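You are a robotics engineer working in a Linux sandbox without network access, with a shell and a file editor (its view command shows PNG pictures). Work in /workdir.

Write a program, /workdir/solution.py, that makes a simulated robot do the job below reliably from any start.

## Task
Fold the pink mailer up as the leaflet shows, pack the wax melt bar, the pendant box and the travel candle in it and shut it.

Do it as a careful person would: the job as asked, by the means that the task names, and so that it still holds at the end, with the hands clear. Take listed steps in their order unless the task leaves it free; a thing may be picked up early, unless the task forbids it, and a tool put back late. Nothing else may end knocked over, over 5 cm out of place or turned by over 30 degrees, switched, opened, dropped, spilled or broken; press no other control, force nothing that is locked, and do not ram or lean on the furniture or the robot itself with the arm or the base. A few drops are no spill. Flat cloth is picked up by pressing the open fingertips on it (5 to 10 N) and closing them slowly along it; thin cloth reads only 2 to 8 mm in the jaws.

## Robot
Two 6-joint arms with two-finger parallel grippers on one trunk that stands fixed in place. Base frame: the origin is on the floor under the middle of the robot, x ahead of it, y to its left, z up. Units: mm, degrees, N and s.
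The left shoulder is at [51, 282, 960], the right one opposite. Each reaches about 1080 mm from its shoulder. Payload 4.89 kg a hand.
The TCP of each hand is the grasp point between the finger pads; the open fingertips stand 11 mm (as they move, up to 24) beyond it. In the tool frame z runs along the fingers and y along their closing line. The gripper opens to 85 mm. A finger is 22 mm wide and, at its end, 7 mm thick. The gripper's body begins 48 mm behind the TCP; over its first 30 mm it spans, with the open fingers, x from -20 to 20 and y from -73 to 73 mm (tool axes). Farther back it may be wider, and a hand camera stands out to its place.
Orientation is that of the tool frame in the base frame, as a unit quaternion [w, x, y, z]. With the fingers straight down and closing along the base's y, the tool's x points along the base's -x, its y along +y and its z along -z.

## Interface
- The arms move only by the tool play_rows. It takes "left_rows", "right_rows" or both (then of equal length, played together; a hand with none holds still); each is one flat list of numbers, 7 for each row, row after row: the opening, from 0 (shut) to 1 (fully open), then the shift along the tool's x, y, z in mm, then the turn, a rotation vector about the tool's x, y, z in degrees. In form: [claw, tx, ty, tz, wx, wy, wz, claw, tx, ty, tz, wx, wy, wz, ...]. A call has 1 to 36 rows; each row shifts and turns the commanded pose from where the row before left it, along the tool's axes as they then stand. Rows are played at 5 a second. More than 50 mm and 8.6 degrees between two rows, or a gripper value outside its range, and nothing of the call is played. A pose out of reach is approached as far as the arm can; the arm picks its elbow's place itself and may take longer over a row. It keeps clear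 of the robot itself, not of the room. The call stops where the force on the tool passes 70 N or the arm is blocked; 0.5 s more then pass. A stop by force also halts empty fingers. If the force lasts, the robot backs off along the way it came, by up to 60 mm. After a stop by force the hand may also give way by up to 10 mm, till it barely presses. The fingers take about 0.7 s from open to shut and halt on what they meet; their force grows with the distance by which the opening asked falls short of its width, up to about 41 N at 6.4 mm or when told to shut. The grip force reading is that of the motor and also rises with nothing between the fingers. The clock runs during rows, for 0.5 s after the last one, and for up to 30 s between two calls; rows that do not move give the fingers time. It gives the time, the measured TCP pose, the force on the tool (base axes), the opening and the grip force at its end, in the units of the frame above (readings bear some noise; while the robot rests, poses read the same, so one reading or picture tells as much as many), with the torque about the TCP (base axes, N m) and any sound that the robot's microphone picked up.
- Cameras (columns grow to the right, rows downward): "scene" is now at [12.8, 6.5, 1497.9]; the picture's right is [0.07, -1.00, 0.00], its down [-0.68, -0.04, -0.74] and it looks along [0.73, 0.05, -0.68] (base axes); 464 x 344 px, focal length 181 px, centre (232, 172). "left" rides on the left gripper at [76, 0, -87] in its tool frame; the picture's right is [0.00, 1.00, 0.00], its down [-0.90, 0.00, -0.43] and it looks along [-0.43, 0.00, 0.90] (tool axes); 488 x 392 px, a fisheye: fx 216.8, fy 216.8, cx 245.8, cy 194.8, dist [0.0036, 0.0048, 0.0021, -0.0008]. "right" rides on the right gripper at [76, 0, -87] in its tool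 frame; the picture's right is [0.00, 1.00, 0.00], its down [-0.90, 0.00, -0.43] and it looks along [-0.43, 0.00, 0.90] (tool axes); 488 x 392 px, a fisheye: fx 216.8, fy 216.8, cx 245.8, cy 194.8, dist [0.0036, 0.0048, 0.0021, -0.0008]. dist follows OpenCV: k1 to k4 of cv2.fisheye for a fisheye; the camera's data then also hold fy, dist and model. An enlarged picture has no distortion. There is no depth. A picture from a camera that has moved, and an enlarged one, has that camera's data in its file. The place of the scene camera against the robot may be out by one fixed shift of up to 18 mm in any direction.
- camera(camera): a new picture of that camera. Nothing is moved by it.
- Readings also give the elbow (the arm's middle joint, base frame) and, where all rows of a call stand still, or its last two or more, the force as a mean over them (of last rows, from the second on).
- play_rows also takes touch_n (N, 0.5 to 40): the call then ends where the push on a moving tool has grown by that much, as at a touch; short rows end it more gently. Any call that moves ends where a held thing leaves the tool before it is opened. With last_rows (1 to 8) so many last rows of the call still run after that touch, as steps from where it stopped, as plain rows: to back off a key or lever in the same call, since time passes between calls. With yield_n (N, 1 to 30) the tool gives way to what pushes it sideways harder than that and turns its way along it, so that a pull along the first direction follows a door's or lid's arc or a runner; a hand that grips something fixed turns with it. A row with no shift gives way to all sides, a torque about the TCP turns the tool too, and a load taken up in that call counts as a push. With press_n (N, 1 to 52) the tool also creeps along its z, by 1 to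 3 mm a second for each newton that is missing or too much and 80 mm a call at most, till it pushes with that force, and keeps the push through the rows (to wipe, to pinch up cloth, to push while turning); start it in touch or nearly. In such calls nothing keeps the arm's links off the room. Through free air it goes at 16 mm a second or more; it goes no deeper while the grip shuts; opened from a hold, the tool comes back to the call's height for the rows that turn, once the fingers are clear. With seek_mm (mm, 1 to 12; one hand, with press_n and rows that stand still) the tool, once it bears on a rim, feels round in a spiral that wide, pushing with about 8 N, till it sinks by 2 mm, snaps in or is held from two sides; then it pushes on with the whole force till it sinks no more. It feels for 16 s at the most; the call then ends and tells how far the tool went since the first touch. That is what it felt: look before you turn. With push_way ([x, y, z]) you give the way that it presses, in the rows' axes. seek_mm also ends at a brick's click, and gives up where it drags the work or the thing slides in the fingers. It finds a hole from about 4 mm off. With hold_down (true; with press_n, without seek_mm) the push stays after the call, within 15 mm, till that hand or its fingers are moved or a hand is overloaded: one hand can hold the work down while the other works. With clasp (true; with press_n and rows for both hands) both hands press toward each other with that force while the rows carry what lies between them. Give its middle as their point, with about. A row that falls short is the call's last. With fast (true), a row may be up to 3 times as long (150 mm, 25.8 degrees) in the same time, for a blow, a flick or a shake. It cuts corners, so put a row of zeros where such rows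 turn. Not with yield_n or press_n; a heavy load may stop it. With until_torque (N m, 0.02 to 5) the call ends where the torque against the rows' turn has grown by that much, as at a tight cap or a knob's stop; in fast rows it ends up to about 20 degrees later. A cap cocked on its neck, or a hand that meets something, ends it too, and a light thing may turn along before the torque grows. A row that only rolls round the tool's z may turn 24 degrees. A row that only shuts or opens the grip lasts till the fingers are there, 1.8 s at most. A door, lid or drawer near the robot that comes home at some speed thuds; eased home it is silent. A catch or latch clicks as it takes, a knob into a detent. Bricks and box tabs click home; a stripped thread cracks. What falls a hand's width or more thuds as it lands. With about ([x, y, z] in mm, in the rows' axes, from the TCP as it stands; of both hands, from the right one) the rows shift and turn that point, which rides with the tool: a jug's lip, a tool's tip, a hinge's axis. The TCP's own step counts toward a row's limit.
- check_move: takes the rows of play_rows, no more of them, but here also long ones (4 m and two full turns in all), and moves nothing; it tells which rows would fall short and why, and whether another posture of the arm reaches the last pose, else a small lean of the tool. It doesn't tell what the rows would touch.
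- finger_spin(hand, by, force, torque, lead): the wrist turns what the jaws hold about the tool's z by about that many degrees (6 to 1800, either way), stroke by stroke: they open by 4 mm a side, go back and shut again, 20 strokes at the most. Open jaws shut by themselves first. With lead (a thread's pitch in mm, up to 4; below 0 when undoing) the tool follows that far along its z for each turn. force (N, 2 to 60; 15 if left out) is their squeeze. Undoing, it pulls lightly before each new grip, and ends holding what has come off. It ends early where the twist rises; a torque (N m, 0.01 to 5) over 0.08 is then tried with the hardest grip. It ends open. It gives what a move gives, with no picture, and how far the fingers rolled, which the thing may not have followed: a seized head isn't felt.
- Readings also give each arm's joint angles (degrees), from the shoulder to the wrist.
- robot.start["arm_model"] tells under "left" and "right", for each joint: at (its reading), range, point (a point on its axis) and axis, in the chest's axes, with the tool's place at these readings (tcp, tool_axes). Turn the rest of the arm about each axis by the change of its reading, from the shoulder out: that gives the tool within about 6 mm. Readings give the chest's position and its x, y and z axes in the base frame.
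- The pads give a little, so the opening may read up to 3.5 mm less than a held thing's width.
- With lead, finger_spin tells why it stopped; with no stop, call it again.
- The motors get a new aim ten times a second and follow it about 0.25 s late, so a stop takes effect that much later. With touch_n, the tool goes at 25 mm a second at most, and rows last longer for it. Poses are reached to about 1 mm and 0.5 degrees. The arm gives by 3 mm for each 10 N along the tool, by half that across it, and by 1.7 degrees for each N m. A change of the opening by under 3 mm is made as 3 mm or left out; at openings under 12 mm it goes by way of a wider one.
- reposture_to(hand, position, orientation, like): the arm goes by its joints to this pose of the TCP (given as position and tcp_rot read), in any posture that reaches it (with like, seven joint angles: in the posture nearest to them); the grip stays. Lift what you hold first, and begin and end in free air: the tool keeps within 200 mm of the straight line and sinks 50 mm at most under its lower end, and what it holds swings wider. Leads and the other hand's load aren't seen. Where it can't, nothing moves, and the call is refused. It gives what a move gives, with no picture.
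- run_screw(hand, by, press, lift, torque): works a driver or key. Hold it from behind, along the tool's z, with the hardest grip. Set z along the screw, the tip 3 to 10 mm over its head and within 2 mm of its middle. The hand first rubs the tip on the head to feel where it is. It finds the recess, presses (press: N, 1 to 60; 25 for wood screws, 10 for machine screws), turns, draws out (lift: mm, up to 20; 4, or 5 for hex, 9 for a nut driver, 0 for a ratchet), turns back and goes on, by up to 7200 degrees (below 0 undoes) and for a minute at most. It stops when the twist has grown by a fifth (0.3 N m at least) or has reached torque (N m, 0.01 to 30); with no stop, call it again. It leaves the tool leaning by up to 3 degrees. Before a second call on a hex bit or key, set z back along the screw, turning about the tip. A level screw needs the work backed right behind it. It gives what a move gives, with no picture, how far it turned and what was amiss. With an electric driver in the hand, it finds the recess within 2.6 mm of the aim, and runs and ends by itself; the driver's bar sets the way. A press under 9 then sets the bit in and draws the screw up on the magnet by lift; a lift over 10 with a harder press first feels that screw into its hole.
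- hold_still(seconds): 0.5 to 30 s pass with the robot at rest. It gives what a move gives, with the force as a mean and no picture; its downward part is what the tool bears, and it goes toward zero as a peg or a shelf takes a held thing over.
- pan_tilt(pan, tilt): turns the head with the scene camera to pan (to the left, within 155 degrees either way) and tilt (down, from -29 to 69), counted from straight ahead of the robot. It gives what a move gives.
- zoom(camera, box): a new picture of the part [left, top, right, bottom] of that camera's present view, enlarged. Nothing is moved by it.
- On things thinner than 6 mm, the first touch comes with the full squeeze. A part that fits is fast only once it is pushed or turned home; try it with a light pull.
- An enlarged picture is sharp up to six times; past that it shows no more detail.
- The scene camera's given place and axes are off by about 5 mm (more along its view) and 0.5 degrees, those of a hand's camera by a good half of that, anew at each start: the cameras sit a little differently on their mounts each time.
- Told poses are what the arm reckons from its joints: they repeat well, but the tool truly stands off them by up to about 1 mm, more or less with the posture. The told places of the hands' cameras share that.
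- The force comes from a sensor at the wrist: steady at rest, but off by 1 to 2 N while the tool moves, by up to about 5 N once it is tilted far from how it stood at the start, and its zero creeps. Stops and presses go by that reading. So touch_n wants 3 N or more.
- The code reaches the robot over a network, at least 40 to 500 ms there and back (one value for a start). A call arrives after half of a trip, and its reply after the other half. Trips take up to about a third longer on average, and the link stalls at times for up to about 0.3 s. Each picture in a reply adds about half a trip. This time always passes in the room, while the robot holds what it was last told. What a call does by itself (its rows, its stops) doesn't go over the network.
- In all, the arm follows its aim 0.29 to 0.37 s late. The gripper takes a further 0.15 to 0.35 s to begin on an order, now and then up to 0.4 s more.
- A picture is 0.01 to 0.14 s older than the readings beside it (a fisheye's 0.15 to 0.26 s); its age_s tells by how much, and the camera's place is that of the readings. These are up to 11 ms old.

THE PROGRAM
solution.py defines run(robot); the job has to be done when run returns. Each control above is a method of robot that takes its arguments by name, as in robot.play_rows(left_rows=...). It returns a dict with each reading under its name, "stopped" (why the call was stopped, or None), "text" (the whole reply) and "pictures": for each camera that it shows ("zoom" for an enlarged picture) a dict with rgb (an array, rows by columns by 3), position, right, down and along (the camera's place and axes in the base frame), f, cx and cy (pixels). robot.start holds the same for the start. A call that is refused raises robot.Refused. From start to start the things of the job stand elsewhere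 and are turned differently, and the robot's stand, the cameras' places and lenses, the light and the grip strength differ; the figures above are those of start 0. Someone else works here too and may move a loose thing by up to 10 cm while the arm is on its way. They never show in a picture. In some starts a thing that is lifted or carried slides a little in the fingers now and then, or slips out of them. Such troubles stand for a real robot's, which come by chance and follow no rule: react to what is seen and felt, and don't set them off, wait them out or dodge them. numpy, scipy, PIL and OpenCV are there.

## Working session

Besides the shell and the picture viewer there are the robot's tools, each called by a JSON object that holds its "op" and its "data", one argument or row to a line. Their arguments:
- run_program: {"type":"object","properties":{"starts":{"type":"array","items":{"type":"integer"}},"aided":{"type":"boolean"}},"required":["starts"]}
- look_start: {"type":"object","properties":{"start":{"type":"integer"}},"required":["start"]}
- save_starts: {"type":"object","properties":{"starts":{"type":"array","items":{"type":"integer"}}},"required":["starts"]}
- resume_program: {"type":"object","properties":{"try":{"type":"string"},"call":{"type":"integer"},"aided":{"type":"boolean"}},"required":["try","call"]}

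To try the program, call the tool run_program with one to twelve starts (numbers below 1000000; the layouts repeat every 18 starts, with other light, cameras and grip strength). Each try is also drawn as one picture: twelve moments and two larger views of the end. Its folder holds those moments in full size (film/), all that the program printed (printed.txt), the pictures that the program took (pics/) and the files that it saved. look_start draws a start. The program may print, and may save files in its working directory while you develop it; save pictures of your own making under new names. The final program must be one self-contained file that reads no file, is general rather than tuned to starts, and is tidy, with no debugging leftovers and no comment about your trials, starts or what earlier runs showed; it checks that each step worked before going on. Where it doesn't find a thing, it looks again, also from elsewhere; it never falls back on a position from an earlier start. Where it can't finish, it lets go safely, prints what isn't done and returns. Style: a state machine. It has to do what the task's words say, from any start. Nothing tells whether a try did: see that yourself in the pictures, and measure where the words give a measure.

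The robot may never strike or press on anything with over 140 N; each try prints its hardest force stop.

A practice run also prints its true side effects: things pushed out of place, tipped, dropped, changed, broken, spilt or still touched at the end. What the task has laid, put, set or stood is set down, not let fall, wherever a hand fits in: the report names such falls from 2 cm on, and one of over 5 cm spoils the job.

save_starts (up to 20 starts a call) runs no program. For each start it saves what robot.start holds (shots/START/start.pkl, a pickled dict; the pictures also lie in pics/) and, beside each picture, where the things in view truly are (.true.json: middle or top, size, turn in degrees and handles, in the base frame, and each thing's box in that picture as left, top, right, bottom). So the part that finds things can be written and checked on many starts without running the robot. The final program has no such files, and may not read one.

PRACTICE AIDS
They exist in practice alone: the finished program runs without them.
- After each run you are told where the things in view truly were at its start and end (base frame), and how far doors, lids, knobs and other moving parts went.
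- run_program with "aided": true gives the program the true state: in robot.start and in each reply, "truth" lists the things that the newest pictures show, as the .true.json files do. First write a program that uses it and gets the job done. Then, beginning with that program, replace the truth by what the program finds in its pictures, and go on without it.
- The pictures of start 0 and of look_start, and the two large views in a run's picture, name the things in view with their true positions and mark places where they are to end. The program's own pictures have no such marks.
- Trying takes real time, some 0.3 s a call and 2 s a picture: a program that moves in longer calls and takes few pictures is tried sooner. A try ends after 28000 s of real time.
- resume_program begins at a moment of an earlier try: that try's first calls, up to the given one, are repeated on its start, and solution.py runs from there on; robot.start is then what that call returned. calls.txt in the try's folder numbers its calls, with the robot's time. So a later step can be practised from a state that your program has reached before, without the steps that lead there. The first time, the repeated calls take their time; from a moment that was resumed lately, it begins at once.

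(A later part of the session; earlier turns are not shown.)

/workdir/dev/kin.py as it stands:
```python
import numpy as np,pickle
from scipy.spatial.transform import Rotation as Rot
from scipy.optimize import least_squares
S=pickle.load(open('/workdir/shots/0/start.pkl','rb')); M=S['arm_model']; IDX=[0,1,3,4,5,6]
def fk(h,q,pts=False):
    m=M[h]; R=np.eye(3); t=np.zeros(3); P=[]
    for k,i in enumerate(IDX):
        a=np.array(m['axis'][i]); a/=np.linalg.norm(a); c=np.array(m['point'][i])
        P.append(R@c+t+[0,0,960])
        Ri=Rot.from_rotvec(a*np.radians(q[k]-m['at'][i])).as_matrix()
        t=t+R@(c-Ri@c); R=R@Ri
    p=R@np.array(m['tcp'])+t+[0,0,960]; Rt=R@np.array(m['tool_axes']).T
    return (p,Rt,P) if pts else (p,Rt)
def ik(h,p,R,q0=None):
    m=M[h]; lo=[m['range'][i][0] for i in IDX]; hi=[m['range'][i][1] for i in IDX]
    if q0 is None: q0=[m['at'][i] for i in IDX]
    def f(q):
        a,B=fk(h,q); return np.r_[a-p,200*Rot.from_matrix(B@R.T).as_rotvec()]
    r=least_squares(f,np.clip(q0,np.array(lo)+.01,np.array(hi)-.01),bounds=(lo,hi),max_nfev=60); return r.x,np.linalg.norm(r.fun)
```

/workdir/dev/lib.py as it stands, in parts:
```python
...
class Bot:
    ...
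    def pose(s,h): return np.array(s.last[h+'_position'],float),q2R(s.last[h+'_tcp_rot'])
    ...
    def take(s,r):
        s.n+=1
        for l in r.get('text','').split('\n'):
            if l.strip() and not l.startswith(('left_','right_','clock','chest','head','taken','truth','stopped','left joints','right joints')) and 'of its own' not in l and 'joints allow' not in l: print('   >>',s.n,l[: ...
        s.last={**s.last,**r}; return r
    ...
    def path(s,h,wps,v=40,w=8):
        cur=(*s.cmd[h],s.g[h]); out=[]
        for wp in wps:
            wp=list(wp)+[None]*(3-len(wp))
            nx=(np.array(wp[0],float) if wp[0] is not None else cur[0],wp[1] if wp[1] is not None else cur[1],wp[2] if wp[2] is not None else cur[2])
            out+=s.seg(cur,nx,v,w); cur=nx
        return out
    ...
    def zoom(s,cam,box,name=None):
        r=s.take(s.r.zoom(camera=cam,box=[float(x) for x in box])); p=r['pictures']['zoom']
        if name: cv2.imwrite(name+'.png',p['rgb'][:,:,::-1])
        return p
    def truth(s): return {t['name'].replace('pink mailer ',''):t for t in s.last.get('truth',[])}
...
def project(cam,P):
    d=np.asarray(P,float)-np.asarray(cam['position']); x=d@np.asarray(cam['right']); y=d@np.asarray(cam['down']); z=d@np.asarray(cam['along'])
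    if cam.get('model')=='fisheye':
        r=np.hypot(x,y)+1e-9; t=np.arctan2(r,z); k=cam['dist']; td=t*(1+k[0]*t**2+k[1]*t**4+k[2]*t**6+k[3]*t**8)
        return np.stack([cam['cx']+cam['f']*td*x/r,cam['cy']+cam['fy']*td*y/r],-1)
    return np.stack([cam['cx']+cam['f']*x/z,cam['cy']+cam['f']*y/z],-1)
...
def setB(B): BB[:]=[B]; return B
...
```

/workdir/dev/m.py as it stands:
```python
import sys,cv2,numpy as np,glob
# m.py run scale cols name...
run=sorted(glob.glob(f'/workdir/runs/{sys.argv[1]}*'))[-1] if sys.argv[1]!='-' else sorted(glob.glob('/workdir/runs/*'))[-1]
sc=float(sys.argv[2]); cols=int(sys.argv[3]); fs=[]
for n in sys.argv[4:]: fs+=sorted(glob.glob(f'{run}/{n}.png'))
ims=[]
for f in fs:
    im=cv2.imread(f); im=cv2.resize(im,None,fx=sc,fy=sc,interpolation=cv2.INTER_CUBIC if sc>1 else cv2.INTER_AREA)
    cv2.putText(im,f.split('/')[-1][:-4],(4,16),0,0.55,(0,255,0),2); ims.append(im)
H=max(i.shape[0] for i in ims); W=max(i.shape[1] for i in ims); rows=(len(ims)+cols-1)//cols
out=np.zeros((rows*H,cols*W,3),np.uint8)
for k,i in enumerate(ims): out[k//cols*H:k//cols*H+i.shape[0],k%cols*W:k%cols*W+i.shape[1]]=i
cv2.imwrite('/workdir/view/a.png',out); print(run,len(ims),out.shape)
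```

{"op": "resume_program", "data": {
  "try": "026_start0",
  "call": 104,
  "aided": true
}}

```text
start 0: the program ran to its end; ended at 323 s after 15 calls; force stops 0; side effects: order mailer front is still touched; picture: runs/027_start0/film.png
truly, at the start (base frame, mm): pink mailer middle [772.0, 156.0, 741.0], turned -88.0 degrees; wax melt bar middle [1012.0, -197.0, 752.0], turned -73.0 degrees; pink mailer inside top [776.0, 156.0, 743.0], turned -88.0 degrees; pendant box middle [929.0, -217.0, 752.0], turned -80.0 degrees; travel candle middle [847.0, -237.0, 752.0], turned -70.0 degrees; pink mailer left front ear middle [681.0, 266.0, 741.0], turned to -0.0 degrees (shut 90.0, open 0.0); pink mailer front wall middle [685.0, 153.0, 741.0], turned to 0.0 degrees (shut 90.0, open 0.0); pink mailer left outer wall middle [767.0, 284.0, 741.0], turned to -0.0 degrees (shut 90.0, open 0.0); pink mailer left wall top middle [765.0, 321.0, 741.0], turned to 0.0 degrees (shut 90.0, open 0.0); pink mailer left inner wall middle [764.0, 358.0, 741.0], turned to 0.0 degrees (shut 90.0, open 0.0); pink mailer right front ear middle [691.0, 39.0, 741.0], turned to -0.0 degrees (shut 90.0, open 0.0); pink mailer left back ear middle [854.0, 274.0, 741.0], turned to 0.0 degrees (shut 90.0, open 0.0); pink mailer back wall middle [860.0, 160.0, 741.0], turned to -0.0 degrees (shut 90.0, open 0.0); pink mailer right outer wall middle [778.0, 29.0, 741.0], turned to -0.0 degrees (shut 90.0, open 0.0); pink mailer right wall top middle [779.0, -8.0, 741.0], turned to 0.0 degrees (shut 90.0, open 0.0)
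truly, at the end (base frame, mm): pink mailer middle [619.0, 201.0, 742.0], turned -91.0 degrees; wax melt bar middle [1012.0, -197.0, 752.0], turned -73.0 degrees; pink mailer inside top [623.0, 201.0, 743.0], turned -91.0 degrees; pendant box middle [929.0, -217.0, 752.0], turned -80.0 degrees; travel candle middle [847.0, -237.0, 752.0], turned -70.0 degrees; pink mailer left front ear middle [590.0, 291.0, 773.0], turned to 91.1 degrees (shut 90.0, open 0.0); pink mailer front wall middle [565.0, 202.0, 774.0], turned to 91.2 degrees (shut 90.0, open 0.0); pink mailer right wall top middle [615.0, 111.0, 811.0], turned to 69.6 degrees (shut 90.0, open 0.0); pink mailer left back ear middle [653.0, 288.0, 778.0], turned to 94.7 degrees (shut 90.0, open 0.0); pink mailer left outer wall middle [621.0, 328.0, 742.0], turned to 0.3 degrees (shut 90.0, open 0.0); pink mailer right lid wing middle [692.0, 92.0, 861.0], turned to 0.0 degrees (shut 90.0, open 0.0); pink mailer right inner wall middle [616.0, 115.0, 779.0], turned to 108.3 degrees (shut 90.0, open 0.0); pink mailer right front ear middle [587.0, 111.0, 773.0], turned to 89.5 degrees (shut 90.0, open 0.0); pink mailer right outer wall middle [616.0, 107.0, 776.0], turned to 89.8 degrees (shut 90.0, open 0.0); pink mailer back wall middle [675.0, 200.0, 777.0], turned to 83.9 degrees (shut 90.0, open 0.0); pink mailer lid middle [694.0, 199.0, 861.0], turned to -13.1 degrees (shut 90.0, open 0.0)
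truly, parts that move: pink mailer left front ear turns from 90 (shut) to 0 (open) degrees: -0 at the start, -0 to 91.2 on the way, 91.1 at the end; pink mailer front wall turns from 90 (shut) to 0 (open) degrees: 0 at the start, 0 to 91.4 on the way, 91.2 at the end; pink mailer left outer wall turns from 90 (shut) to 0 (open) degrees: -0 at the start, -0 to 0.3 on the way, 0.3 at the end; pink mailer left wall top turns from 90 (shut) to 0 (open) degrees: 0 at the start, 0 to 0.5 on the way, 0.4 at the end; pink mailer left inner wall turns from 90 (shut) to 0 (open) degrees: 0 at the start, 0 to 0 on the way, 0 at the end; pink mailer right front ear turns from 90 (shut) to 0 (open) degrees: -0 at the start, -0 to 92.1 on the way, 89.5 at the end; pink mailer left back ear turns from 90 (shut) to 0 (open) degrees: 0 at the start, 0 to 94.8 on the way, 94.7 at the end; pink mailer back wall turns from 90 (shut) to 0 (open) degrees: -0 at the start, -0 to 83.9 on the way, 83.9 at the end
{'name': 'pink mailer right inner wall', 'centre': [616.0, 114.0, 779.0], 'handles': [[617.0, 115.0, 753.0]], 'moves': 'turns', 'axis': [-1.0, 0.02, -0.03], 'pivot': [615.0, 114.0, 813.0], 'now': 109.4, 'shut_open': [90.0, 0.0]}
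72 [-0.7  1.4  6.5] RO=90 RT=70 RI=109 RFE=90 RBE=90 LBE=95 B=84 F=91
70 [ 0.5  0.6 12.4] RO=90 RT=70 RI=109 RFE=90 RBE=90 LBE=95 B=84 F=91
68 [ 0.1  4.5 18. ] RO=90 RT=70 RI=108 RFE=90 RBE=90 LBE=95 B=84 F=91
66 [ 0.9  3.4 24.5] RO=90 RT=70 RI=108 RFE=90 RBE=90 LBE=95 B=84 F=91
64 [ 0.3  4.7 32.1] RO=90 RT=70 RI=108 RFE=90 RBE=90 LBE=95 B=84 F=91
62 [ 1.3  4.2 36.9] RO=90 RT=70 RI=108 RFE=90 RBE=90 LBE=95 B=84 F=91
60 [ 2.9  3.2 44.5] RO=90 RT=70 RI=108 RFE=90 RBE=90 LBE=95 B=84 F=91
  SHORT right [ -3.3  -3.6 -12.4] 1.1 clock: 318.2 left_position: [565.4, 259.1, 800.1] left_tcp_rot: [0.152, 0.697, 0.684, -0.152] left_contact_force: [-0.1, -2.5, 2.7] left_torque: [0.23, -0.14, -0.06] left_finger_gap: 3.3 left_grip_force: 35.7 left_joint angles: [-8.5, 23.5, 0.0, 121.
LFE=91 RFE=90 LBE=95 RBE=90 F=91 B=84 LO=0 RO=90 RT=70 RI=108 lid=-13 RW=0 @[619.0, 201.0, 742.0] -91.0 t2
```

```bash
cd /workdir && python3 dev/m.py - 1 2 t1a t1b t2a t2b
```

```text
/workdir/runs/027_start0 4 (976, 976, 3)
```

View /workdir/view/a.png

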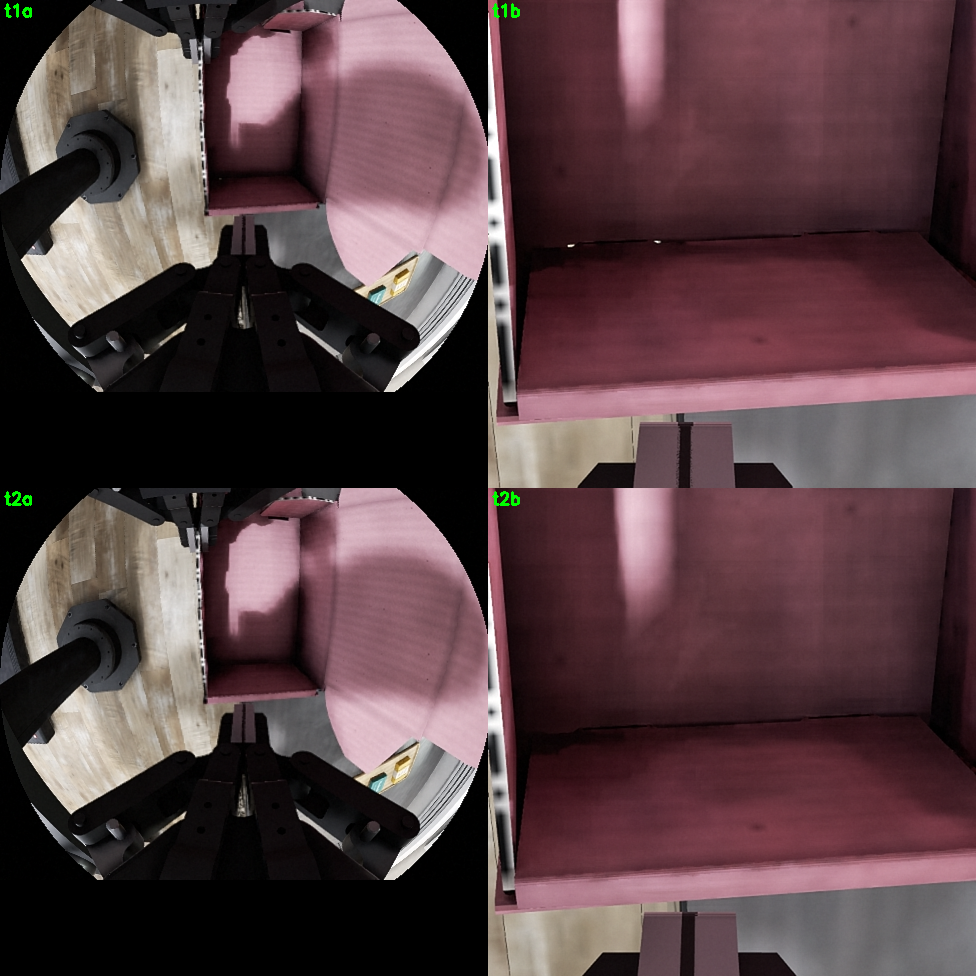

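```bash
cd /workdir && cat > solution.py <<'E'
import sys; sys.path.insert(0,'/workdir/dev')
from steps import *
def fine(b,*K):
    T=b.truth(); N={v:k for k,v in SH.items()}; return ' '.join(f"{k}={T[N[k]]['now']:.1f}" for k in K if N[k] in T)
def run(robot):
    b=Bot(robot); B=setB(Box(619,201,-1)); s=-1; h='right'; K=('RO','RT','RI','RFE','RBE','B','F')
    b.g['left']=0
    R=rot(B.R[:,0],s*8)@ori(B,10,180); g=.3; off=(0,-s*g*42.5,0)
    b.go(h,at(B,-4,s*80,100,R,g,off),at(B,-4,s*80,28,R,g,off),v=12); print(b.F(h),fine(b,*K))
    for v in (82,83,84,85,86,87,88):
        b.go(h,at(B,-4,s*v,28,R,g,off),v=2); print(v,b.F(h),fine(b,*K))
    for z in (26,24,22,20,16):
        b.go(h,at(B,-4,s*v,z,R,g,off),v=2); print(z,b.F(h),fine(b,*K))
    b.go(h,at(B,-4,s*80,z,R,g,off),at(B,-4,s*80,100,R,g,off),v=8); print(fine(b,*K))
E
```

```text
(no output)
```

{"op": "resume_program", "data": {
  "try": "026_start0",
  "call": 104,
  "aided": true
}}

```text
start 0: the program ran to its end; ended at 320 s after 14 calls; force stops 0; side effects: order mailer front is still touched; picture: runs/028_start0/film.png
truly, at the start (base frame, mm): pink mailer middle [772.0, 156.0, 741.0], turned -88.0 degrees; wax melt bar middle [1012.0, -197.0, 752.0], turned -73.0 degrees; pink mailer inside top [776.0, 156.0, 743.0], turned -88.0 degrees; pendant box middle [929.0, -217.0, 752.0], turned -80.0 degrees; travel candle middle [847.0, -237.0, 752.0], turned -70.0 degrees; pink mailer left front ear middle [681.0, 266.0, 741.0], turned to -0.0 degrees (shut 90.0, open 0.0); pink mailer front wall middle [685.0, 153.0, 741.0], turned to 0.0 degrees (shut 90.0, open 0.0); pink mailer left outer wall middle [767.0, 284.0, 741.0], turned to -0.0 degrees (shut 90.0, open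 0.0); pink mailer left wall top middle [765.0, 321.0, 741.0], turned to 0.0 degrees (shut 90.0, open 0.0); pink mailer left inner wall middle [764.0, 358.0, 741.0], turned to 0.0 degrees (shut 90.0, open 0.0); pink mailer right front ear middle [691.0, 39.0, 741.0], turned to -0.0 degrees (shut 90.0, open 0.0); pink mailer left back ear middle [854.0, 274.0, 741.0], turned to 0.0 degrees (shut 90.0, open 0.0); pink mailer back wall middle [860.0, 160.0, 741.0], turned to -0.0 degrees (shut 90.0, open 0.0); pink mailer right outer wall middle [778.0, 29.0, 741.0], turned to -0.0 degrees (shut 90.0, open 0.0); pink mailer right wall top middle [779.0, -8.0, 741.0], turned to 0.0 degrees (shut 90.0, open 0.0)
truly, at the end (base frame, mm): pink mailer middle [619.0, 201.0, 742.0], turned -91.0 degrees; pink mailer inside top [623.0, 201.0, 743.0], turned -91.0 degrees; pendant box middle [929.0, -217.0, 752.0], turned -80.0 degrees; travel candle middle [847.0, -237.0, 752.0], turned -70.0 degrees; pink mailer left front ear middle [591.0, 291.0, 773.0], turned to 91.1 degrees (shut 90.0, open 0.0); pink mailer right wall top middle [616.0, 111.0, 811.0], turned to 69.2 degrees (shut 90.0, open 0.0); pink mailer front wall middle [565.0, 202.0, 774.0], turned to 90.8 degrees (shut 90.0, open 0.0); pink mailer right inner wall middle [616.0, 114.0, 779.0], turned to 109.7 degrees (shut 90.0, open 0.0); pink mailer right outer wall middle [616.0, 107.0, 776.0], turned to 89.9 degrees (shut 90.0, open 0.0); pink mailer right lid wing middle [693.0, 92.0, 860.0], turned to 0.0 degrees (shut 90.0, open 0.0); pink mailer right back ear middle [650.0, 110.0, 778.0], turned to 89.5 degrees (shut 90.0, open 0.0); pink mailer left back ear middle [654.0, 288.0, 778.0], turned to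 94.7 degrees (shut 90.0, open 0.0); pink mailer left outer wall middle [622.0, 328.0, 742.0], turned to 0.3 degrees (shut 90.0, open 0.0); pink mailer lid middle [695.0, 199.0, 861.0], turned to -13.1 degrees (shut 90.0, open 0.0); pink mailer back wall middle [676.0, 199.0, 777.0], turned to 83.8 degrees (shut 90.0, open 0.0); pink mailer left wall top middle [622.0, 365.0, 742.0], turned to 0.5 degrees (shut 90.0, open 0.0)
truly, parts that move: pink mailer left front ear turns from 90 (shut) to 0 (open) degrees: -0 at the start, -0 to 91.1 on the way, 91.1 at the end; pink mailer front wall turns from 90 (shut) to 0 (open) degrees: 0 at the start, 0 to 91 on the way, 90.8 at the end; pink mailer left outer wall turns from 90 (shut) to 0 (open) degrees: -0 at the start, -0 to 0.3 on the way, 0.3 at the end; pink mailer left wall top turns from 90 (shut) to 0 (open) degrees: 0 at the start, 0 to 0.5 on the way, 0.5 at the end; pink mailer left inner wall turns from 90 (shut) to 0 (open) degrees: 0 at the start, 0 to 0 on the way, 0 at the end; pink mailer right front ear turns from 90 (shut) to 0 (open) degrees: -0 at the start, -0 to 89.5 on the way, 89.5 at the end; pink mailer left back ear turns from 90 (shut) to 0 (open) degrees: 0 at the start, 0 to 94.7 on the way, 94.7 at the end; pink mailer back wall turns from 90 (shut) to 0 (open) degrees: -0 at the start, -0 to 83.9 on the way, 83.8 at the end
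[ 0.4 -1.4  0.5] RO=89.9 RT=69.3 RI=109.3 RFE=89.5 RBE=89.5 B=83.9 F=91.0
82 [ 0.3 -1.5  0.6] RO=89.9 RT=69.3 RI=109.2 RFE=89.5 RBE=89.5 B=83.9 F=91.0
83 [ 0.4 -1.2 -0.4] RO=89.9 RT=69.4 RI=109.2 RFE=89.5 RBE=89.5 B=83.9 F=91.0
84 [ 0.2 -1.  -0.5] RO=89.9 RT=69.4 RI=109.1 RFE=89.5 RBE=89.5 B=83.9 F=91.0
85 [-0.6  1.2 -0.3] RO=89.9 RT=69.3 RI=109.1 RFE=89.5 RBE=89.5 B=83.9 F=91.0
86 [-0.8  1.5 -0.6] RO=89.9 RT=69.3 RI=109.1 RFE=89.5 RBE=89.5 B=83.9 F=91.0
87 [-0.7  3.4 -0.7] RO=89.9 RT=69.3 RI=109.2 RFE=89.5 RBE=89.5 B=83.9 F=91.0
88 [-0.8  5.6 -0.6] RO=89.9 RT=69.3 RI=109.3 RFE=89.5 RBE=89.5 B=83.9 F=91.0
26 [-1.3  6.   3. ] RO=89.9 RT=69.3 RI=109.4 RFE=89.5 RBE=89.5 B=83.9 F=90.9
24 [-0.5  4.   3.1] RO=89.9 RT=69.3 RI=109.6 RFE=89.5 RBE=89.5 B=83.9 F=90.8
22 [0.2 5.5 4.7] RO=89.9 RT=69.3 RI=109.6 RFE=89.5 RBE=89.5 B=83.9 F=90.8
20 [0.3 5.  4.6] RO=89.9 RT=69.2 RI=109.6 RFE=89.5 RBE=89.5 B=83.9 F=90.8
16 [1.  5.2 5.3] RO=89.9 RT=69.2 RI=109.7 RFE=89.5 RBE=89.5 B=83.9 F=90.8
RO=89.9 RT=69.2 RI=109.7 RFE=89.5 RBE=89.5 B=83.9 F=90.8
```

```bash
cd /workdir && cat > /tmp/t.py <<'E'
import sys; sys.path.insert(0,'/workdir/dev')
from kin import *; from lib import *
print([M['right']['range'][i] for i in IDX])
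q=[35.8,47.6,80.4,136.1,96,36.2]
for p,a in (((520,0,900),0),((500,0,800),40),((480,50,700),80),((500,114,670),110),((530,114,680),130),((540,114,690),150)):
    R=rot([0,1,0],-a)@DOWN; q,e=ik('right',np.array(p,float),R,q); print(p,a,q,round(e,1), fk('right',q,True)[2][2:5])
E
python3 /tmp/t.py
```

```text
[[-170.0, 170.0], [-95.0, 112.0], [2.0, 164.0], [-66.0, 273.0], [-170.0, 170.0], [-175.0, 175.0]]
(520, 0, 900) 0 [ 30.   24.2  97.4 121.6  90.   30. ] 0.0 [array([ 207.6, -326.8, 1347.5]), array([ 496.8, -160. , 1142. ]), array([ 433.3,  -50. , 1142. ])]
(500, 0, 800) 40 [ 40.6  37.8 120.6 190.9 114.7  33.3] 0.0 [array([ 253.1, -245.4, 1295.9]), array([ 363. , -151.4,  931.6]), array([280.4, -54.9, 931.6])]
(480, 50, 700) 80 [ 53.4  79.7  94.6 247.8 142.3  13.2] 0.0 [array([ 303.4,  -80. , 1036. ]), array([326.8, -48.5, 646.1]), array([224.8,  27.2, 646.1])]
(500, 114, 670) 110 [ 54.8 106.9  41.4 270.6 140.2 -25.9] 0.0 [array([288.5, -83.8, 836.1]), array([407.2,  84.4, 502.6]), array([303.4, 157.6, 502.6])]
(530, 114, 680) 130 [ 49.7 112.   29.6 273.  128.1 -30.5] 35.1 [array([ 309.4, -114.9,  800.8]), array([466.8,  70.6, 493.5]), array([369.9, 152.7, 493.5])]
(540, 114, 690) 150 [ 46.4 112.   26.7 273.  118.6 -32. ] 89.6 [array([ 326.8, -130. ,  800.8]), array([505.4,  57.1, 506.3]), array([413.5, 144.8, 506.4])]
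```

```bash
cd /workdir && cat > solution.py <<'E'
import sys; sys.path.insert(0,'/workdir/dev')
from steps import *
def run(robot):
    b=Bot(robot); B=setB(Box(619,201,-1)); s=-1; h='right'; K=('RO','RT','RI','RFE','RBE','B','F')
    b.g['left']=0
    b.go(h,*[(p,rot([0,1,0],-a)@DOWN,1) for p,a in (((520,0,900),0),((480,0,800),40),((480,30,700),80),((500,114,675),105),((545,114,680),108))])
    p=b.pic(h,'t1'); c=project(p,B(-28,-86.5,0)); b.zoom(h,[c[0]-40,c[1]-32,c[0]+40,c[1]+32],'t2')
E
```

```text
(no output)
```

{"op": "resume_program", "data": {
  "try": "026_start0",
  "call": 104,
  "aided": true
}}

```text
start 0: the program ran to its end; ended at 304 s after 3 calls; force stops 0; side effects: order mailer front is still touched; picture: runs/029_start0/film.png
truly, at the start (base frame, mm): pink mailer middle [772.0, 156.0, 741.0], turned -88.0 degrees; wax melt bar middle [1012.0, -197.0, 752.0], turned -73.0 degrees; pink mailer inside top [776.0, 156.0, 743.0], turned -88.0 degrees; pendant box middle [929.0, -217.0, 752.0], turned -80.0 degrees; travel candle middle [847.0, -237.0, 752.0], turned -70.0 degrees; pink mailer left front ear middle [681.0, 266.0, 741.0], turned to -0.0 degrees (shut 90.0, open 0.0); pink mailer front wall middle [685.0, 153.0, 741.0], turned to 0.0 degrees (shut 90.0, open 0.0); pink mailer left outer wall middle [767.0, 284.0, 741.0], turned to -0.0 degrees (shut 90.0, open 0.0); pink mailer left wall top middle [765.0, 321.0, 741.0], turned to 0.0 degrees (shut 90.0, open 0.0); pink mailer left inner wall middle [764.0, 358.0, 741.0], turned to 0.0 degrees (shut 90.0, open 0.0); pink mailer right front ear middle [691.0, 39.0, 741.0], turned to -0.0 degrees (shut 90.0, open 0.0); pink mailer left back ear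 middle [854.0, 274.0, 741.0], turned to 0.0 degrees (shut 90.0, open 0.0); pink mailer back wall middle [860.0, 160.0, 741.0], turned to -0.0 degrees (shut 90.0, open 0.0); pink mailer right outer wall middle [778.0, 29.0, 741.0], turned to -0.0 degrees (shut 90.0, open 0.0); pink mailer right wall top middle [779.0, -8.0, 741.0], turned to 0.0 degrees (shut 90.0, open 0.0)
truly, at the end (base frame, mm): pink mailer middle [619.0, 201.0, 742.0], turned -91.0 degrees; wax melt bar middle [1012.0, -197.0, 752.0], turned -73.0 degrees; pink mailer inside top [623.0, 201.0, 743.0], turned -91.0 degrees; pendant box middle [929.0, -217.0, 752.0], turned -80.0 degrees; travel candle middle [847.0, -237.0, 752.0], turned -70.0 degrees; pink mailer left front ear middle [591.0, 291.0, 774.0], turned to 91.1 degrees (shut 90.0, open 0.0); pink mailer front wall middle [565.0, 202.0, 775.0], turned to 89.4 degrees (shut 90.0, open 0.0); pink mailer left back ear middle [655.0, 288.0, 776.0], turned to 94.7 degrees (shut 90.0, open 0.0); pink mailer left outer wall middle [622.0, 328.0, 742.0], turned to 0.3 degrees (shut 90.0, open 0.0); pink mailer back wall middle [677.0, 200.0, 776.0], turned to 83.8 degrees (shut 90.0, open 0.0); pink mailer left wall top middle [623.0, 366.0, 742.0], turned to 0.5 degrees (shut 90.0, open 0.0); pink mailer right front ear middle [587.0, 111.0, 774.0], turned to 89.5 degrees (shut 90.0, open 0.0); pink mailer left lid wing middle [700.0, 306.0, 858.0], turned to 0.0 degrees (shut 90.0, open 0.0); pink mailer right inner wall middle [617.0, 115.0, 778.0], turned to 109.1 degrees (shut 90.0, open 0.0); pink mailer lid middle [698.0, 199.0, 859.0], turned to -13.1 degrees (shut 90.0, open 0.0); pink mailer right wall top middle [617.0, 111.0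, 811.0], turned to 69.4 degrees (shut 90.0, open 0.0)
truly, parts that move: pink mailer left front ear turns from 90 (shut) to 0 (open) degrees: -0 at the start, -0 to 91.1 on the way, 91.1 at the end; pink mailer front wall turns from 90 (shut) to 0 (open) degrees: 0 at the start, 0 to 91 on the way, 89.4 at the end; pink mailer left outer wall turns from 90 (shut) to 0 (open) degrees: -0 at the start, -0 to 0.3 on the way, 0.3 at the end; pink mailer left wall top turns from 90 (shut) to 0 (open) degrees: 0 at the start, 0 to 0.5 on the way, 0.5 at the end; pink mailer left inner wall turns from 90 (shut) to 0 (open) degrees: 0 at the start, 0 to 0.1 on the way, 0.1 at the end; pink mailer right front ear turns from 90 (shut) to 0 (open) degrees: -0 at the start, -0 to 89.5 on the way, 89.5 at the end; pink mailer left back ear turns from 90 (shut) to 0 (open) degrees: 0 at the start, 0 to 94.7 on the way, 94.7 at the end; pink mailer back wall turns from 90 (shut) to 0 (open) degrees: -0 at the start, -0 to 83.9 on the way, 83.8 at the end
   >> 1 stops so far: 1
  stopped: stopped in row 16 (right hand): the arm was blocked (arm near the robot's body); the commanded pose is now the measured one
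```

```bash
cd /workdir && python3 dev/m.py - 1.3 2 t1 t2
```

```text
/workdir/runs/029_start0 2 (634, 1268, 3)
```

View /workdir/view/a.png

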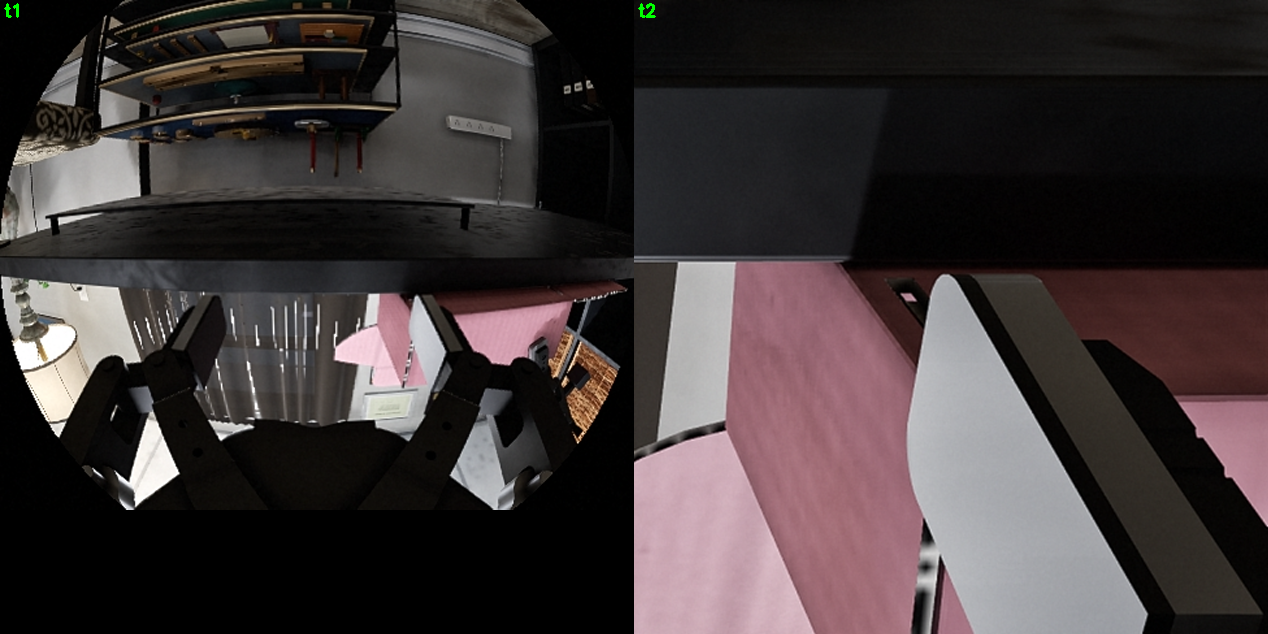

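```bash
cd /workdir && cat > solution.py <<'E'
import sys; sys.path.insert(0,'/workdir/dev')
from steps import *
def run(robot):
    b=Bot(robot); B=setB(Box(619,201,-1)); s=-1; h='right'; K=('RO','RT','RI','RFE','RBE','B','F')
    b.g['left']=0
    b.go(h,*[(p,rot([0,1,0],-a)@DOWN,0) for p,a in (((520,0,900),0),((500,0,800),40),((520,0,700),80),((555,40,680),95),((560,100,680),95))])
    print(b.pose(h)[0])
    p=b.pic(h,'t1'); c=project(p,B(-28,-86.5,0)); b.zoom(h,[c[0]-30,c[1]-24,c[0]+30,c[1]+24],'t2')
E
```

```text
(no output)
```

{"op": "resume_program", "data": {
  "try": "026_start0",
  "call": 104,
  "aided": true
}}

```text
start 0: the program ran to its end; ended at 304 s after 3 calls; force stops 0; side effects: order mailer front is still touched; picture: runs/030_start0/film.png
truly, at the start (base frame, mm): pink mailer middle [772.0, 156.0, 741.0], turned -88.0 degrees; wax melt bar middle [1012.0, -197.0, 752.0], turned -73.0 degrees; pink mailer inside top [776.0, 156.0, 743.0], turned -88.0 degrees; pendant box middle [929.0, -217.0, 752.0], turned -80.0 degrees; travel candle middle [847.0, -237.0, 752.0], turned -70.0 degrees; pink mailer left front ear middle [681.0, 266.0, 741.0], turned to -0.0 degrees (shut 90.0, open 0.0); pink mailer front wall middle [685.0, 153.0, 741.0], turned to 0.0 degrees (shut 90.0, open 0.0); pink mailer left outer wall middle [767.0, 284.0, 741.0], turned to -0.0 degrees (shut 90.0, open 0.0); pink mailer left wall top middle [765.0, 321.0, 741.0], turned to 0.0 degrees (shut 90.0, open 0.0); pink mailer left inner wall middle [764.0, 358.0, 741.0], turned to 0.0 degrees (shut 90.0, open 0.0); pink mailer right front ear middle [691.0, 39.0, 741.0], turned to -0.0 degrees (shut 90.0, open 0.0); pink mailer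 left back ear middle [854.0, 274.0, 741.0], turned to 0.0 degrees (shut 90.0, open 0.0); pink mailer back wall middle [860.0, 160.0, 741.0], turned to -0.0 degrees (shut 90.0, open 0.0); pink mailer right outer wall middle [778.0, 29.0, 741.0], turned to -0.0 degrees (shut 90.0, open 0.0); pink mailer right wall top middle [779.0, -8.0, 741.0], turned to 0.0 degrees (shut 90.0, open 0.0)
truly, at the end (base frame, mm): pink mailer middle [619.0, 201.0, 742.0], turned -91.0 degrees; wax melt bar middle [1012.0, -197.0, 752.0], turned -73.0 degrees; pink mailer inside top [623.0, 201.0, 744.0], turned -91.0 degrees; pendant box middle [929.0, -217.0, 752.0], turned -80.0 degrees; travel candle middle [847.0, -237.0, 752.0], turned -70.0 degrees; pink mailer left front ear middle [591.0, 291.0, 773.0], turned to 91.1 degrees (shut 90.0, open 0.0); pink mailer front wall middle [565.0, 202.0, 774.0], turned to 91.0 degrees (shut 90.0, open 0.0); pink mailer left back ear middle [654.0, 288.0, 778.0], turned to 94.7 degrees (shut 90.0, open 0.0); pink mailer left outer wall middle [622.0, 328.0, 742.0], turned to 0.3 degrees (shut 90.0, open 0.0); pink mailer right outer wall middle [616.0, 108.0, 776.0], turned to 89.9 degrees (shut 90.0, open 0.0); pink mailer right inner wall middle [616.0, 115.0, 779.0], turned to 109.1 degrees (shut 90.0, open 0.0); pink mailer back wall middle [676.0, 200.0, 777.0], turned to 83.9 degrees (shut 90.0, open 0.0); pink mailer left wall top middle [622.0, 366.0, 742.0], turned to 0.5 degrees (shut 90.0, open 0.0); pink mailer right back ear middle [650.0, 110.0, 778.0], turned to 89.5 degrees (shut 90.0, open 0.0); pink mailer left lid wing middle [697.0, 306.0, 861.0], turned to 0.0 degrees (shut 90.0, open 0.0); pink mailer lid middle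 [694.0, 199.0, 861.0], turned to -13.1 degrees (shut 90.0, open 0.0)
truly, parts that move: pink mailer left front ear turns from 90 (shut) to 0 (open) degrees: -0 at the start, -0 to 91.1 on the way, 91.1 at the end; pink mailer front wall turns from 90 (shut) to 0 (open) degrees: 0 at the start, 0 to 91 on the way, 91 at the end; pink mailer left outer wall turns from 90 (shut) to 0 (open) degrees: -0 at the start, -0 to 0.3 on the way, 0.3 at the end; pink mailer left wall top turns from 90 (shut) to 0 (open) degrees: 0 at the start, 0 to 0.5 on the way, 0.5 at the end; pink mailer left inner wall turns from 90 (shut) to 0 (open) degrees: 0 at the start, 0 to 0.1 on the way, 0.1 at the end; pink mailer right front ear turns from 90 (shut) to 0 (open) degrees: -0 at the start, -0 to 89.5 on the way, 89.5 at the end; pink mailer left back ear turns from 90 (shut) to 0 (open) degrees: 0 at the start, 0 to 94.7 on the way, 94.7 at the end; pink mailer back wall turns from 90 (shut) to 0 (open) degrees: -0 at the start, -0 to 83.9 on the way, 83.9 at the end
[559.9  99.6 680.2]
```

```bash
cd /workdir && python3 dev/m.py - 1.3 2 t1 t2
```

```text
/workdir/runs/030_start0 2 (634, 1268, 3)
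```

View /workdir/view/a.png

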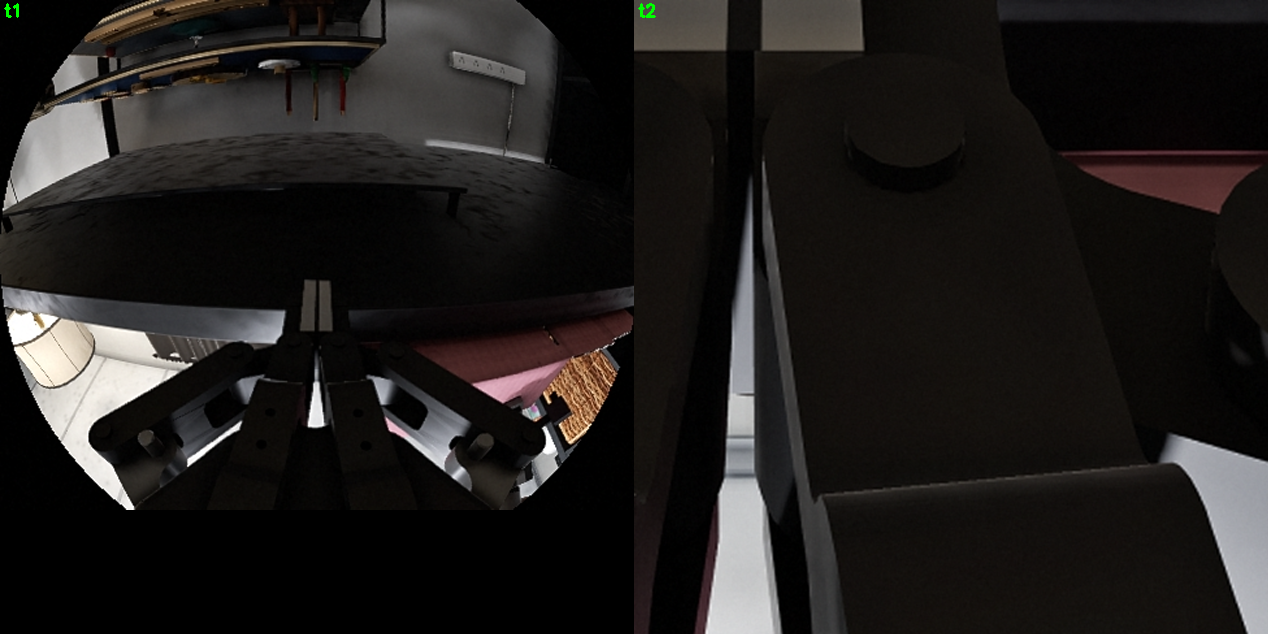

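```bash
cd /workdir && sed -i 's/@DOWN,0)/@DOWN,1)/; s/((560,100,680),95)/((560,116,685),97)/' solution.py
```

```text
(no output)
```

{"op": "resume_program", "data": {
  "try": "026_start0",
  "call": 104,
  "aided": true
}}

```text
start 0: the program ran to its end; ended at 304 s after 3 calls; force stops 0; side effects: order mailer front is still touched; picture: runs/031_start0/film.png
truly, at the start (base frame, mm): pink mailer middle [772.0, 156.0, 741.0], turned -88.0 degrees; wax melt bar middle [1012.0, -197.0, 752.0], turned -73.0 degrees; pink mailer inside top [776.0, 156.0, 743.0], turned -88.0 degrees; pendant box middle [929.0, -217.0, 752.0], turned -80.0 degrees; travel candle middle [847.0, -237.0, 752.0], turned -70.0 degrees; pink mailer left front ear middle [681.0, 266.0, 741.0], turned to -0.0 degrees (shut 90.0, open 0.0); pink mailer front wall middle [685.0, 153.0, 741.0], turned to 0.0 degrees (shut 90.0, open 0.0); pink mailer left outer wall middle [767.0, 284.0, 741.0], turned to -0.0 degrees (shut 90.0, open 0.0); pink mailer left wall top middle [765.0, 321.0, 741.0], turned to 0.0 degrees (shut 90.0, open 0.0); pink mailer left inner wall middle [764.0, 358.0, 741.0], turned to 0.0 degrees (shut 90.0, open 0.0); pink mailer right front ear middle [691.0, 39.0, 741.0], turned to -0.0 degrees (shut 90.0, open 0.0); pink mailer left back ear middle [854.0, 274.0, 741.0], turned to 0.0 degrees (shut 90.0, open 0.0); pink mailer back wall middle [860.0, 160.0, 741.0], turned to -0.0 degrees (shut 90.0, open 0.0); pink mailer right outer wall middle [778.0, 29.0, 741.0], turned to -0.0 degrees (shut 90.0, open 0.0); pink mailer right wall top middle [779.0, -8.0, 741.0], turned to 0.0 degrees (shut 90.0, open 0.0)
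truly, at the end (base frame, mm): pink mailer middle [619.0, 201.0, 742.0], turned -91.0 degrees; wax melt bar middle [1012.0, -197.0, 752.0], turned -73.0 degrees; pink mailer inside top [623.0, 201.0, 744.0], turned -91.0 degrees; pendant box middle [929.0, -217.0, 752.0], turned -80.0 degrees; travel candle middle [847.0, -237.0, 752.0], turned -70.0 degrees; pink mailer left front ear middle [591.0, 291.0, 773.0], turned to 91.1 degrees (shut 90.0, open 0.0); pink mailer front wall middle [565.0, 202.0, 774.0], turned to 91.0 degrees (shut 90.0, open 0.0); pink mailer right front ear middle [587.0, 111.0, 773.0], turned to 89.5 degrees (shut 90.0, open 0.0); pink mailer left back ear middle [654.0, 288.0, 778.0], turned to 94.7 degrees (shut 90.0, open 0.0); pink mailer left outer wall middle [622.0, 328.0, 742.0], turned to 0.3 degrees (shut 90.0, open 0.0); pink mailer right outer wall middle [616.0, 108.0, 776.0], turned to 89.9 degrees (shut 90.0, open 0.0); pink mailer right inner wall middle [616.0, 115.0, 779.0], turned to 109.1 degrees (shut 90.0, open 0.0); pink mailer back wall middle [676.0, 200.0, 777.0], turned to 83.9 degrees (shut 90.0, open 0.0); pink mailer right back ear middle [650.0, 110.0, 778.0], turned to 89.5 degrees (shut 90.0, open 0.0); pink mailer left wall top middle [622.0, 366.0, 742.0], turned to 0.5 degrees (shut 90.0, open 0.0); pink mailer right wall top middle [615.0, 111.0, 811.0], turned to 69.4 degrees (shut 90.0, open 0.0)
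truly, parts that move: pink mailer left front ear turns from 90 (shut) to 0 (open) degrees: -0 at the start, -0 to 91.1 on the way, 91.1 at the end; pink mailer front wall turns from 90 (shut) to 0 (open) degrees: 0 at the start, 0 to 91 on the way, 91 at the end; pink mailer left outer wall turns from 90 (shut) to 0 (open) degrees: -0 at the start, -0 to 0.3 on the way, 0.3 at the end; pink mailer left wall top turns from 90 (shut) to 0 (open) degrees: 0 at the start, 0 to 0.5 on the way, 0.5 at the end; pink mailer left inner wall turns from 90 (shut) to 0 (open) degrees: 0 at the start, 0 to 0.1 on the way, 0.1 at the end; pink mailer right front ear turns from 90 (shut) to 0 (open) degrees: -0 at the start, -0 to 89.5 on the way, 89.5 at the end; pink mailer left back ear turns from 90 (shut) to 0 (open) degrees: 0 at the start, 0 to 94.7 on the way, 94.7 at the end; pink mailer back wall turns from 90 (shut) to 0 (open) degrees: -0 at the start, -0 to 83.9 on the way, 83.9 at the end
[560.2 115.1 685. ]
```

```bash
cd /workdir && python3 - <<'E'
import cv2,glob,numpy as np
r=sorted(glob.glob('runs/*'))[-1]; im=cv2.imread(r+'/t2.png'); g=(255*(im/255.)**.55).astype(np.uint8)
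cv2.imwrite('view/a.png',cv2.resize(g,None,fx=1.6,fy=1.6,interpolation=cv2.INTER_CUBIC))
E
```

```text
(no output)
```

View /workdir/view/a.png

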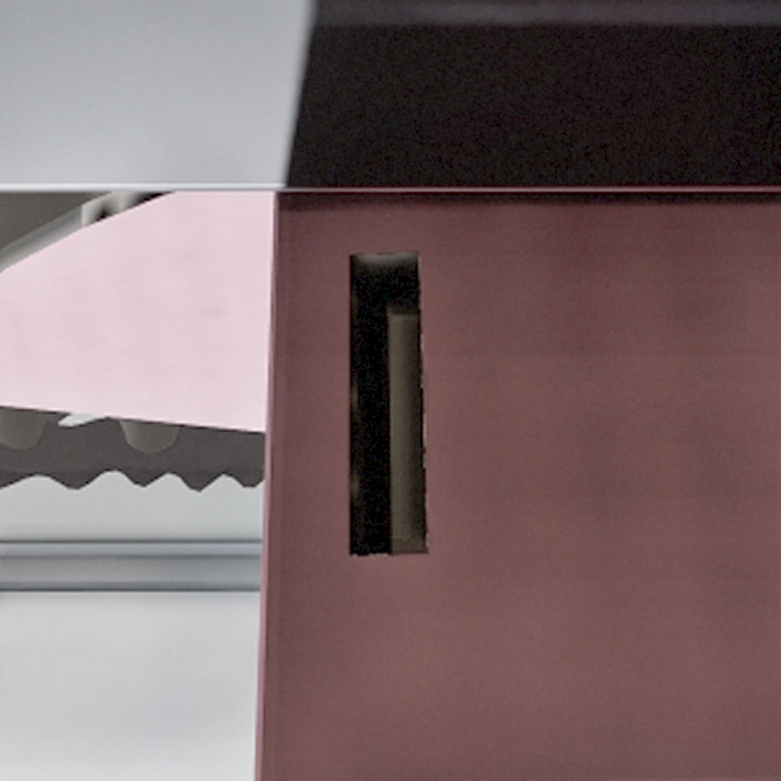

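```bash
cd /workdir && cat >> dev/steps.py <<'E'
def fine(b,*K):
    T=b.truth(); N={v:k for k,v in SH.items()}; return ' '.join(f"{k}={T[N[k]]['now']:.1f}" for k in K if N[k] in T)
E
cat > solution.py <<'E'
import sys; sys.path.insert(0,'/workdir/dev')
from steps import *
def run(robot):
    b=Bot(robot); B=setB(Box(619,201,-1)); s=-1; h='right'; K=('RO','RT','RI','RFE','RBE','B','F')
    b.g['left']=0
    R=ori(B,10,180); g=.3
    b.go(h,at(B,-4,s*89.9,100,R,g),at(B,-4,s*89.9,12,R,g),v=12); print(b.F(h),fine(b,*K))
    b.go(h,(None,None,0)); print(b.last[h+'_finger_gap'],b.last[h+'_grip_force'],b.F(h),fine(b,*K))
    b.go(h,(None,None,.3)); print(b.last[h+'_finger_gap'],b.last[h+'_grip_force'],b.F(h),fine(b,*K))
    b.go(h,at(B,-4,s*89.9,100,R,g),v=8); print(fine(b,*K))
E
```

```text
(no output)
```

{"op": "resume_program", "data": {
  "try": "026_start0",
  "call": 104,
  "aided": true
}}

```text
start 0: the program ran to its end; ended at 309 s after 4 calls; force stops 0; side effects: order mailer front is still touched; picture: runs/032_start0/film.png
truly, at the start (base frame, mm): pink mailer middle [772.0, 156.0, 741.0], turned -88.0 degrees; wax melt bar middle [1012.0, -197.0, 752.0], turned -73.0 degrees; pink mailer inside top [776.0, 156.0, 743.0], turned -88.0 degrees; pendant box middle [929.0, -217.0, 752.0], turned -80.0 degrees; travel candle middle [847.0, -237.0, 752.0], turned -70.0 degrees; pink mailer left front ear middle [681.0, 266.0, 741.0], turned to -0.0 degrees (shut 90.0, open 0.0); pink mailer front wall middle [685.0, 153.0, 741.0], turned to 0.0 degrees (shut 90.0, open 0.0); pink mailer left outer wall middle [767.0, 284.0, 741.0], turned to -0.0 degrees (shut 90.0, open 0.0); pink mailer left wall top middle [765.0, 321.0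, 741.0], turned to 0.0 degrees (shut 90.0, open 0.0); pink mailer left inner wall middle [764.0, 358.0, 741.0], turned to 0.0 degrees (shut 90.0, open 0.0); pink mailer right front ear middle [691.0, 39.0, 741.0], turned to -0.0 degrees (shut 90.0, open 0.0); pink mailer left back ear middle [854.0, 274.0, 741.0], turned to 0.0 degrees (shut 90.0, open 0.0); pink mailer back wall middle [860.0, 160.0, 741.0], turned to -0.0 degrees (shut 90.0, open 0.0); pink mailer right outer wall middle [778.0, 29.0, 741.0], turned to -0.0 degrees (shut 90.0, open 0.0); pink mailer right wall top middle [779.0, -8.0, 741.0], turned to 0.0 degrees (shut 90.0, open 0.0)
truly, at the end (base frame, mm): pink mailer middle [619.0, 201.0, 742.0], turned -91.0 degrees; pink mailer inside top [623.0, 201.0, 743.0], turned -91.0 degrees; pendant box middle [929.0, -217.0, 752.0], turned -80.0 degrees; travel candle middle [847.0, -237.0, 752.0], turned -70.0 degrees; pink mailer left front ear middle [591.0, 291.0, 773.0], turned to 91.1 degrees (shut 90.0, open 0.0); pink mailer right wall top middle [615.0, 111.0, 811.0], turned to 73.1 degrees (shut 90.0, open 0.0); pink mailer front wall middle [565.0, 202.0, 774.0], turned to 91.1 degrees (shut 90.0, open 0.0); pink mailer right inner wall middle [616.0, 115.0, 778.0], turned to 106.1 degrees (shut 90.0, open 0.0); pink mailer right lid wing middle [692.0, 92.0, 861.0], turned to 0.0 degrees (shut 90.0, open 0.0); pink mailer right outer wall middle [616.0, 108.0, 776.0], turned to 89.8 degrees (shut 90.0, open 0.0); pink mailer right back ear middle [650.0, 110.0, 778.0], turned to 89.5 degrees (shut 90.0, open 0.0); pink mailer left back ear middle [654.0, 288.0, 778.0], turned to 94.7 degrees (shut 90.0, open 0.0); pink mailer left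 outer wall middle [622.0, 329.0, 742.0], turned to 0.3 degrees (shut 90.0, open 0.0); pink mailer lid middle [694.0, 200.0, 861.0], turned to -13.1 degrees (shut 90.0, open 0.0); pink mailer back wall middle [676.0, 200.0, 777.0], turned to 83.9 degrees (shut 90.0, open 0.0); pink mailer left wall top middle [622.0, 366.0, 742.0], turned to 0.5 degrees (shut 90.0, open 0.0)
truly, parts that move: pink mailer left front ear turns from 90 (shut) to 0 (open) degrees: -0 at the start, -0 to 91.1 on the way, 91.1 at the end; pink mailer front wall turns from 90 (shut) to 0 (open) degrees: 0 at the start, 0 to 91.1 on the way, 91.1 at the end; pink mailer left outer wall turns from 90 (shut) to 0 (open) degrees: -0 at the start, -0 to 0.3 on the way, 0.3 at the end; pink mailer left wall top turns from 90 (shut) to 0 (open) degrees: 0 at the start, 0 to 0.5 on the way, 0.5 at the end; pink mailer left inner wall turns from 90 (shut) to 0 (open) degrees: 0 at the start, 0 to 0 on the way, 0 at the end; pink mailer right front ear turns from 90 (shut) to 0 (open) degrees: -0 at the start, -0 to 89.5 on the way, 89.5 at the end; pink mailer left back ear turns from 90 (shut) to 0 (open) degrees: 0 at the start, 0 to 94.7 on the way, 94.7 at the end; pink mailer back wall turns from 90 (shut) to 0 (open) degrees: -0 at the start, -0 to 83.9 on the way, 83.9 at the end
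[ 0.2 -1.3 -0.2] RO=89.9 RT=69.3 RI=109.3 RFE=89.5 RBE=89.5 B=83.9 F=91.0
9.2 40.7 [ 0.2 -1.9 -0.1] RO=90.0 RT=70.0 RI=110.1 RFE=89.5 RBE=89.5 B=83.9 F=91.1
25.9 0.0 [-0.1 -1.3  0.1] RO=89.8 RT=72.3 RI=106.8 RFE=89.5 RBE=89.5 B=83.9 F=91.1
RO=89.8 RT=73.1 RI=106.1 RFE=89.5 RBE=89.5 B=83.9 F=91.1
```

```bash
cd /workdir && cat > solution.py <<'E'
import sys; sys.path.insert(0,'/workdir/dev')
from steps import *
def run(robot):
    b=Bot(robot); B=setB(Box(619,201,-1)); s=-1; h='right'; K=('RO','RT','RI','RFE','RBE','B','F')
    b.g['left']=0
    R=ori(B,10,180)
    b.go(h,at(B,0,s*89.5,100,R,0),at(B,0,s*89.5,78,R,0)); 
    for z in (75,74,73,72,71,70,69,68,66):
        b.go(h,at(B,0,s*89.5,z,R,0),v=2); print(z,b.F(h),fine(b,*K))
    b.go(h,at(B,0,s*89.5,100,R,0),v=8); print(fine(b,*K))
    b.take(robot.hold_still(seconds=20)); print(fine(b,*K))
E
```

```text
(no output)
```

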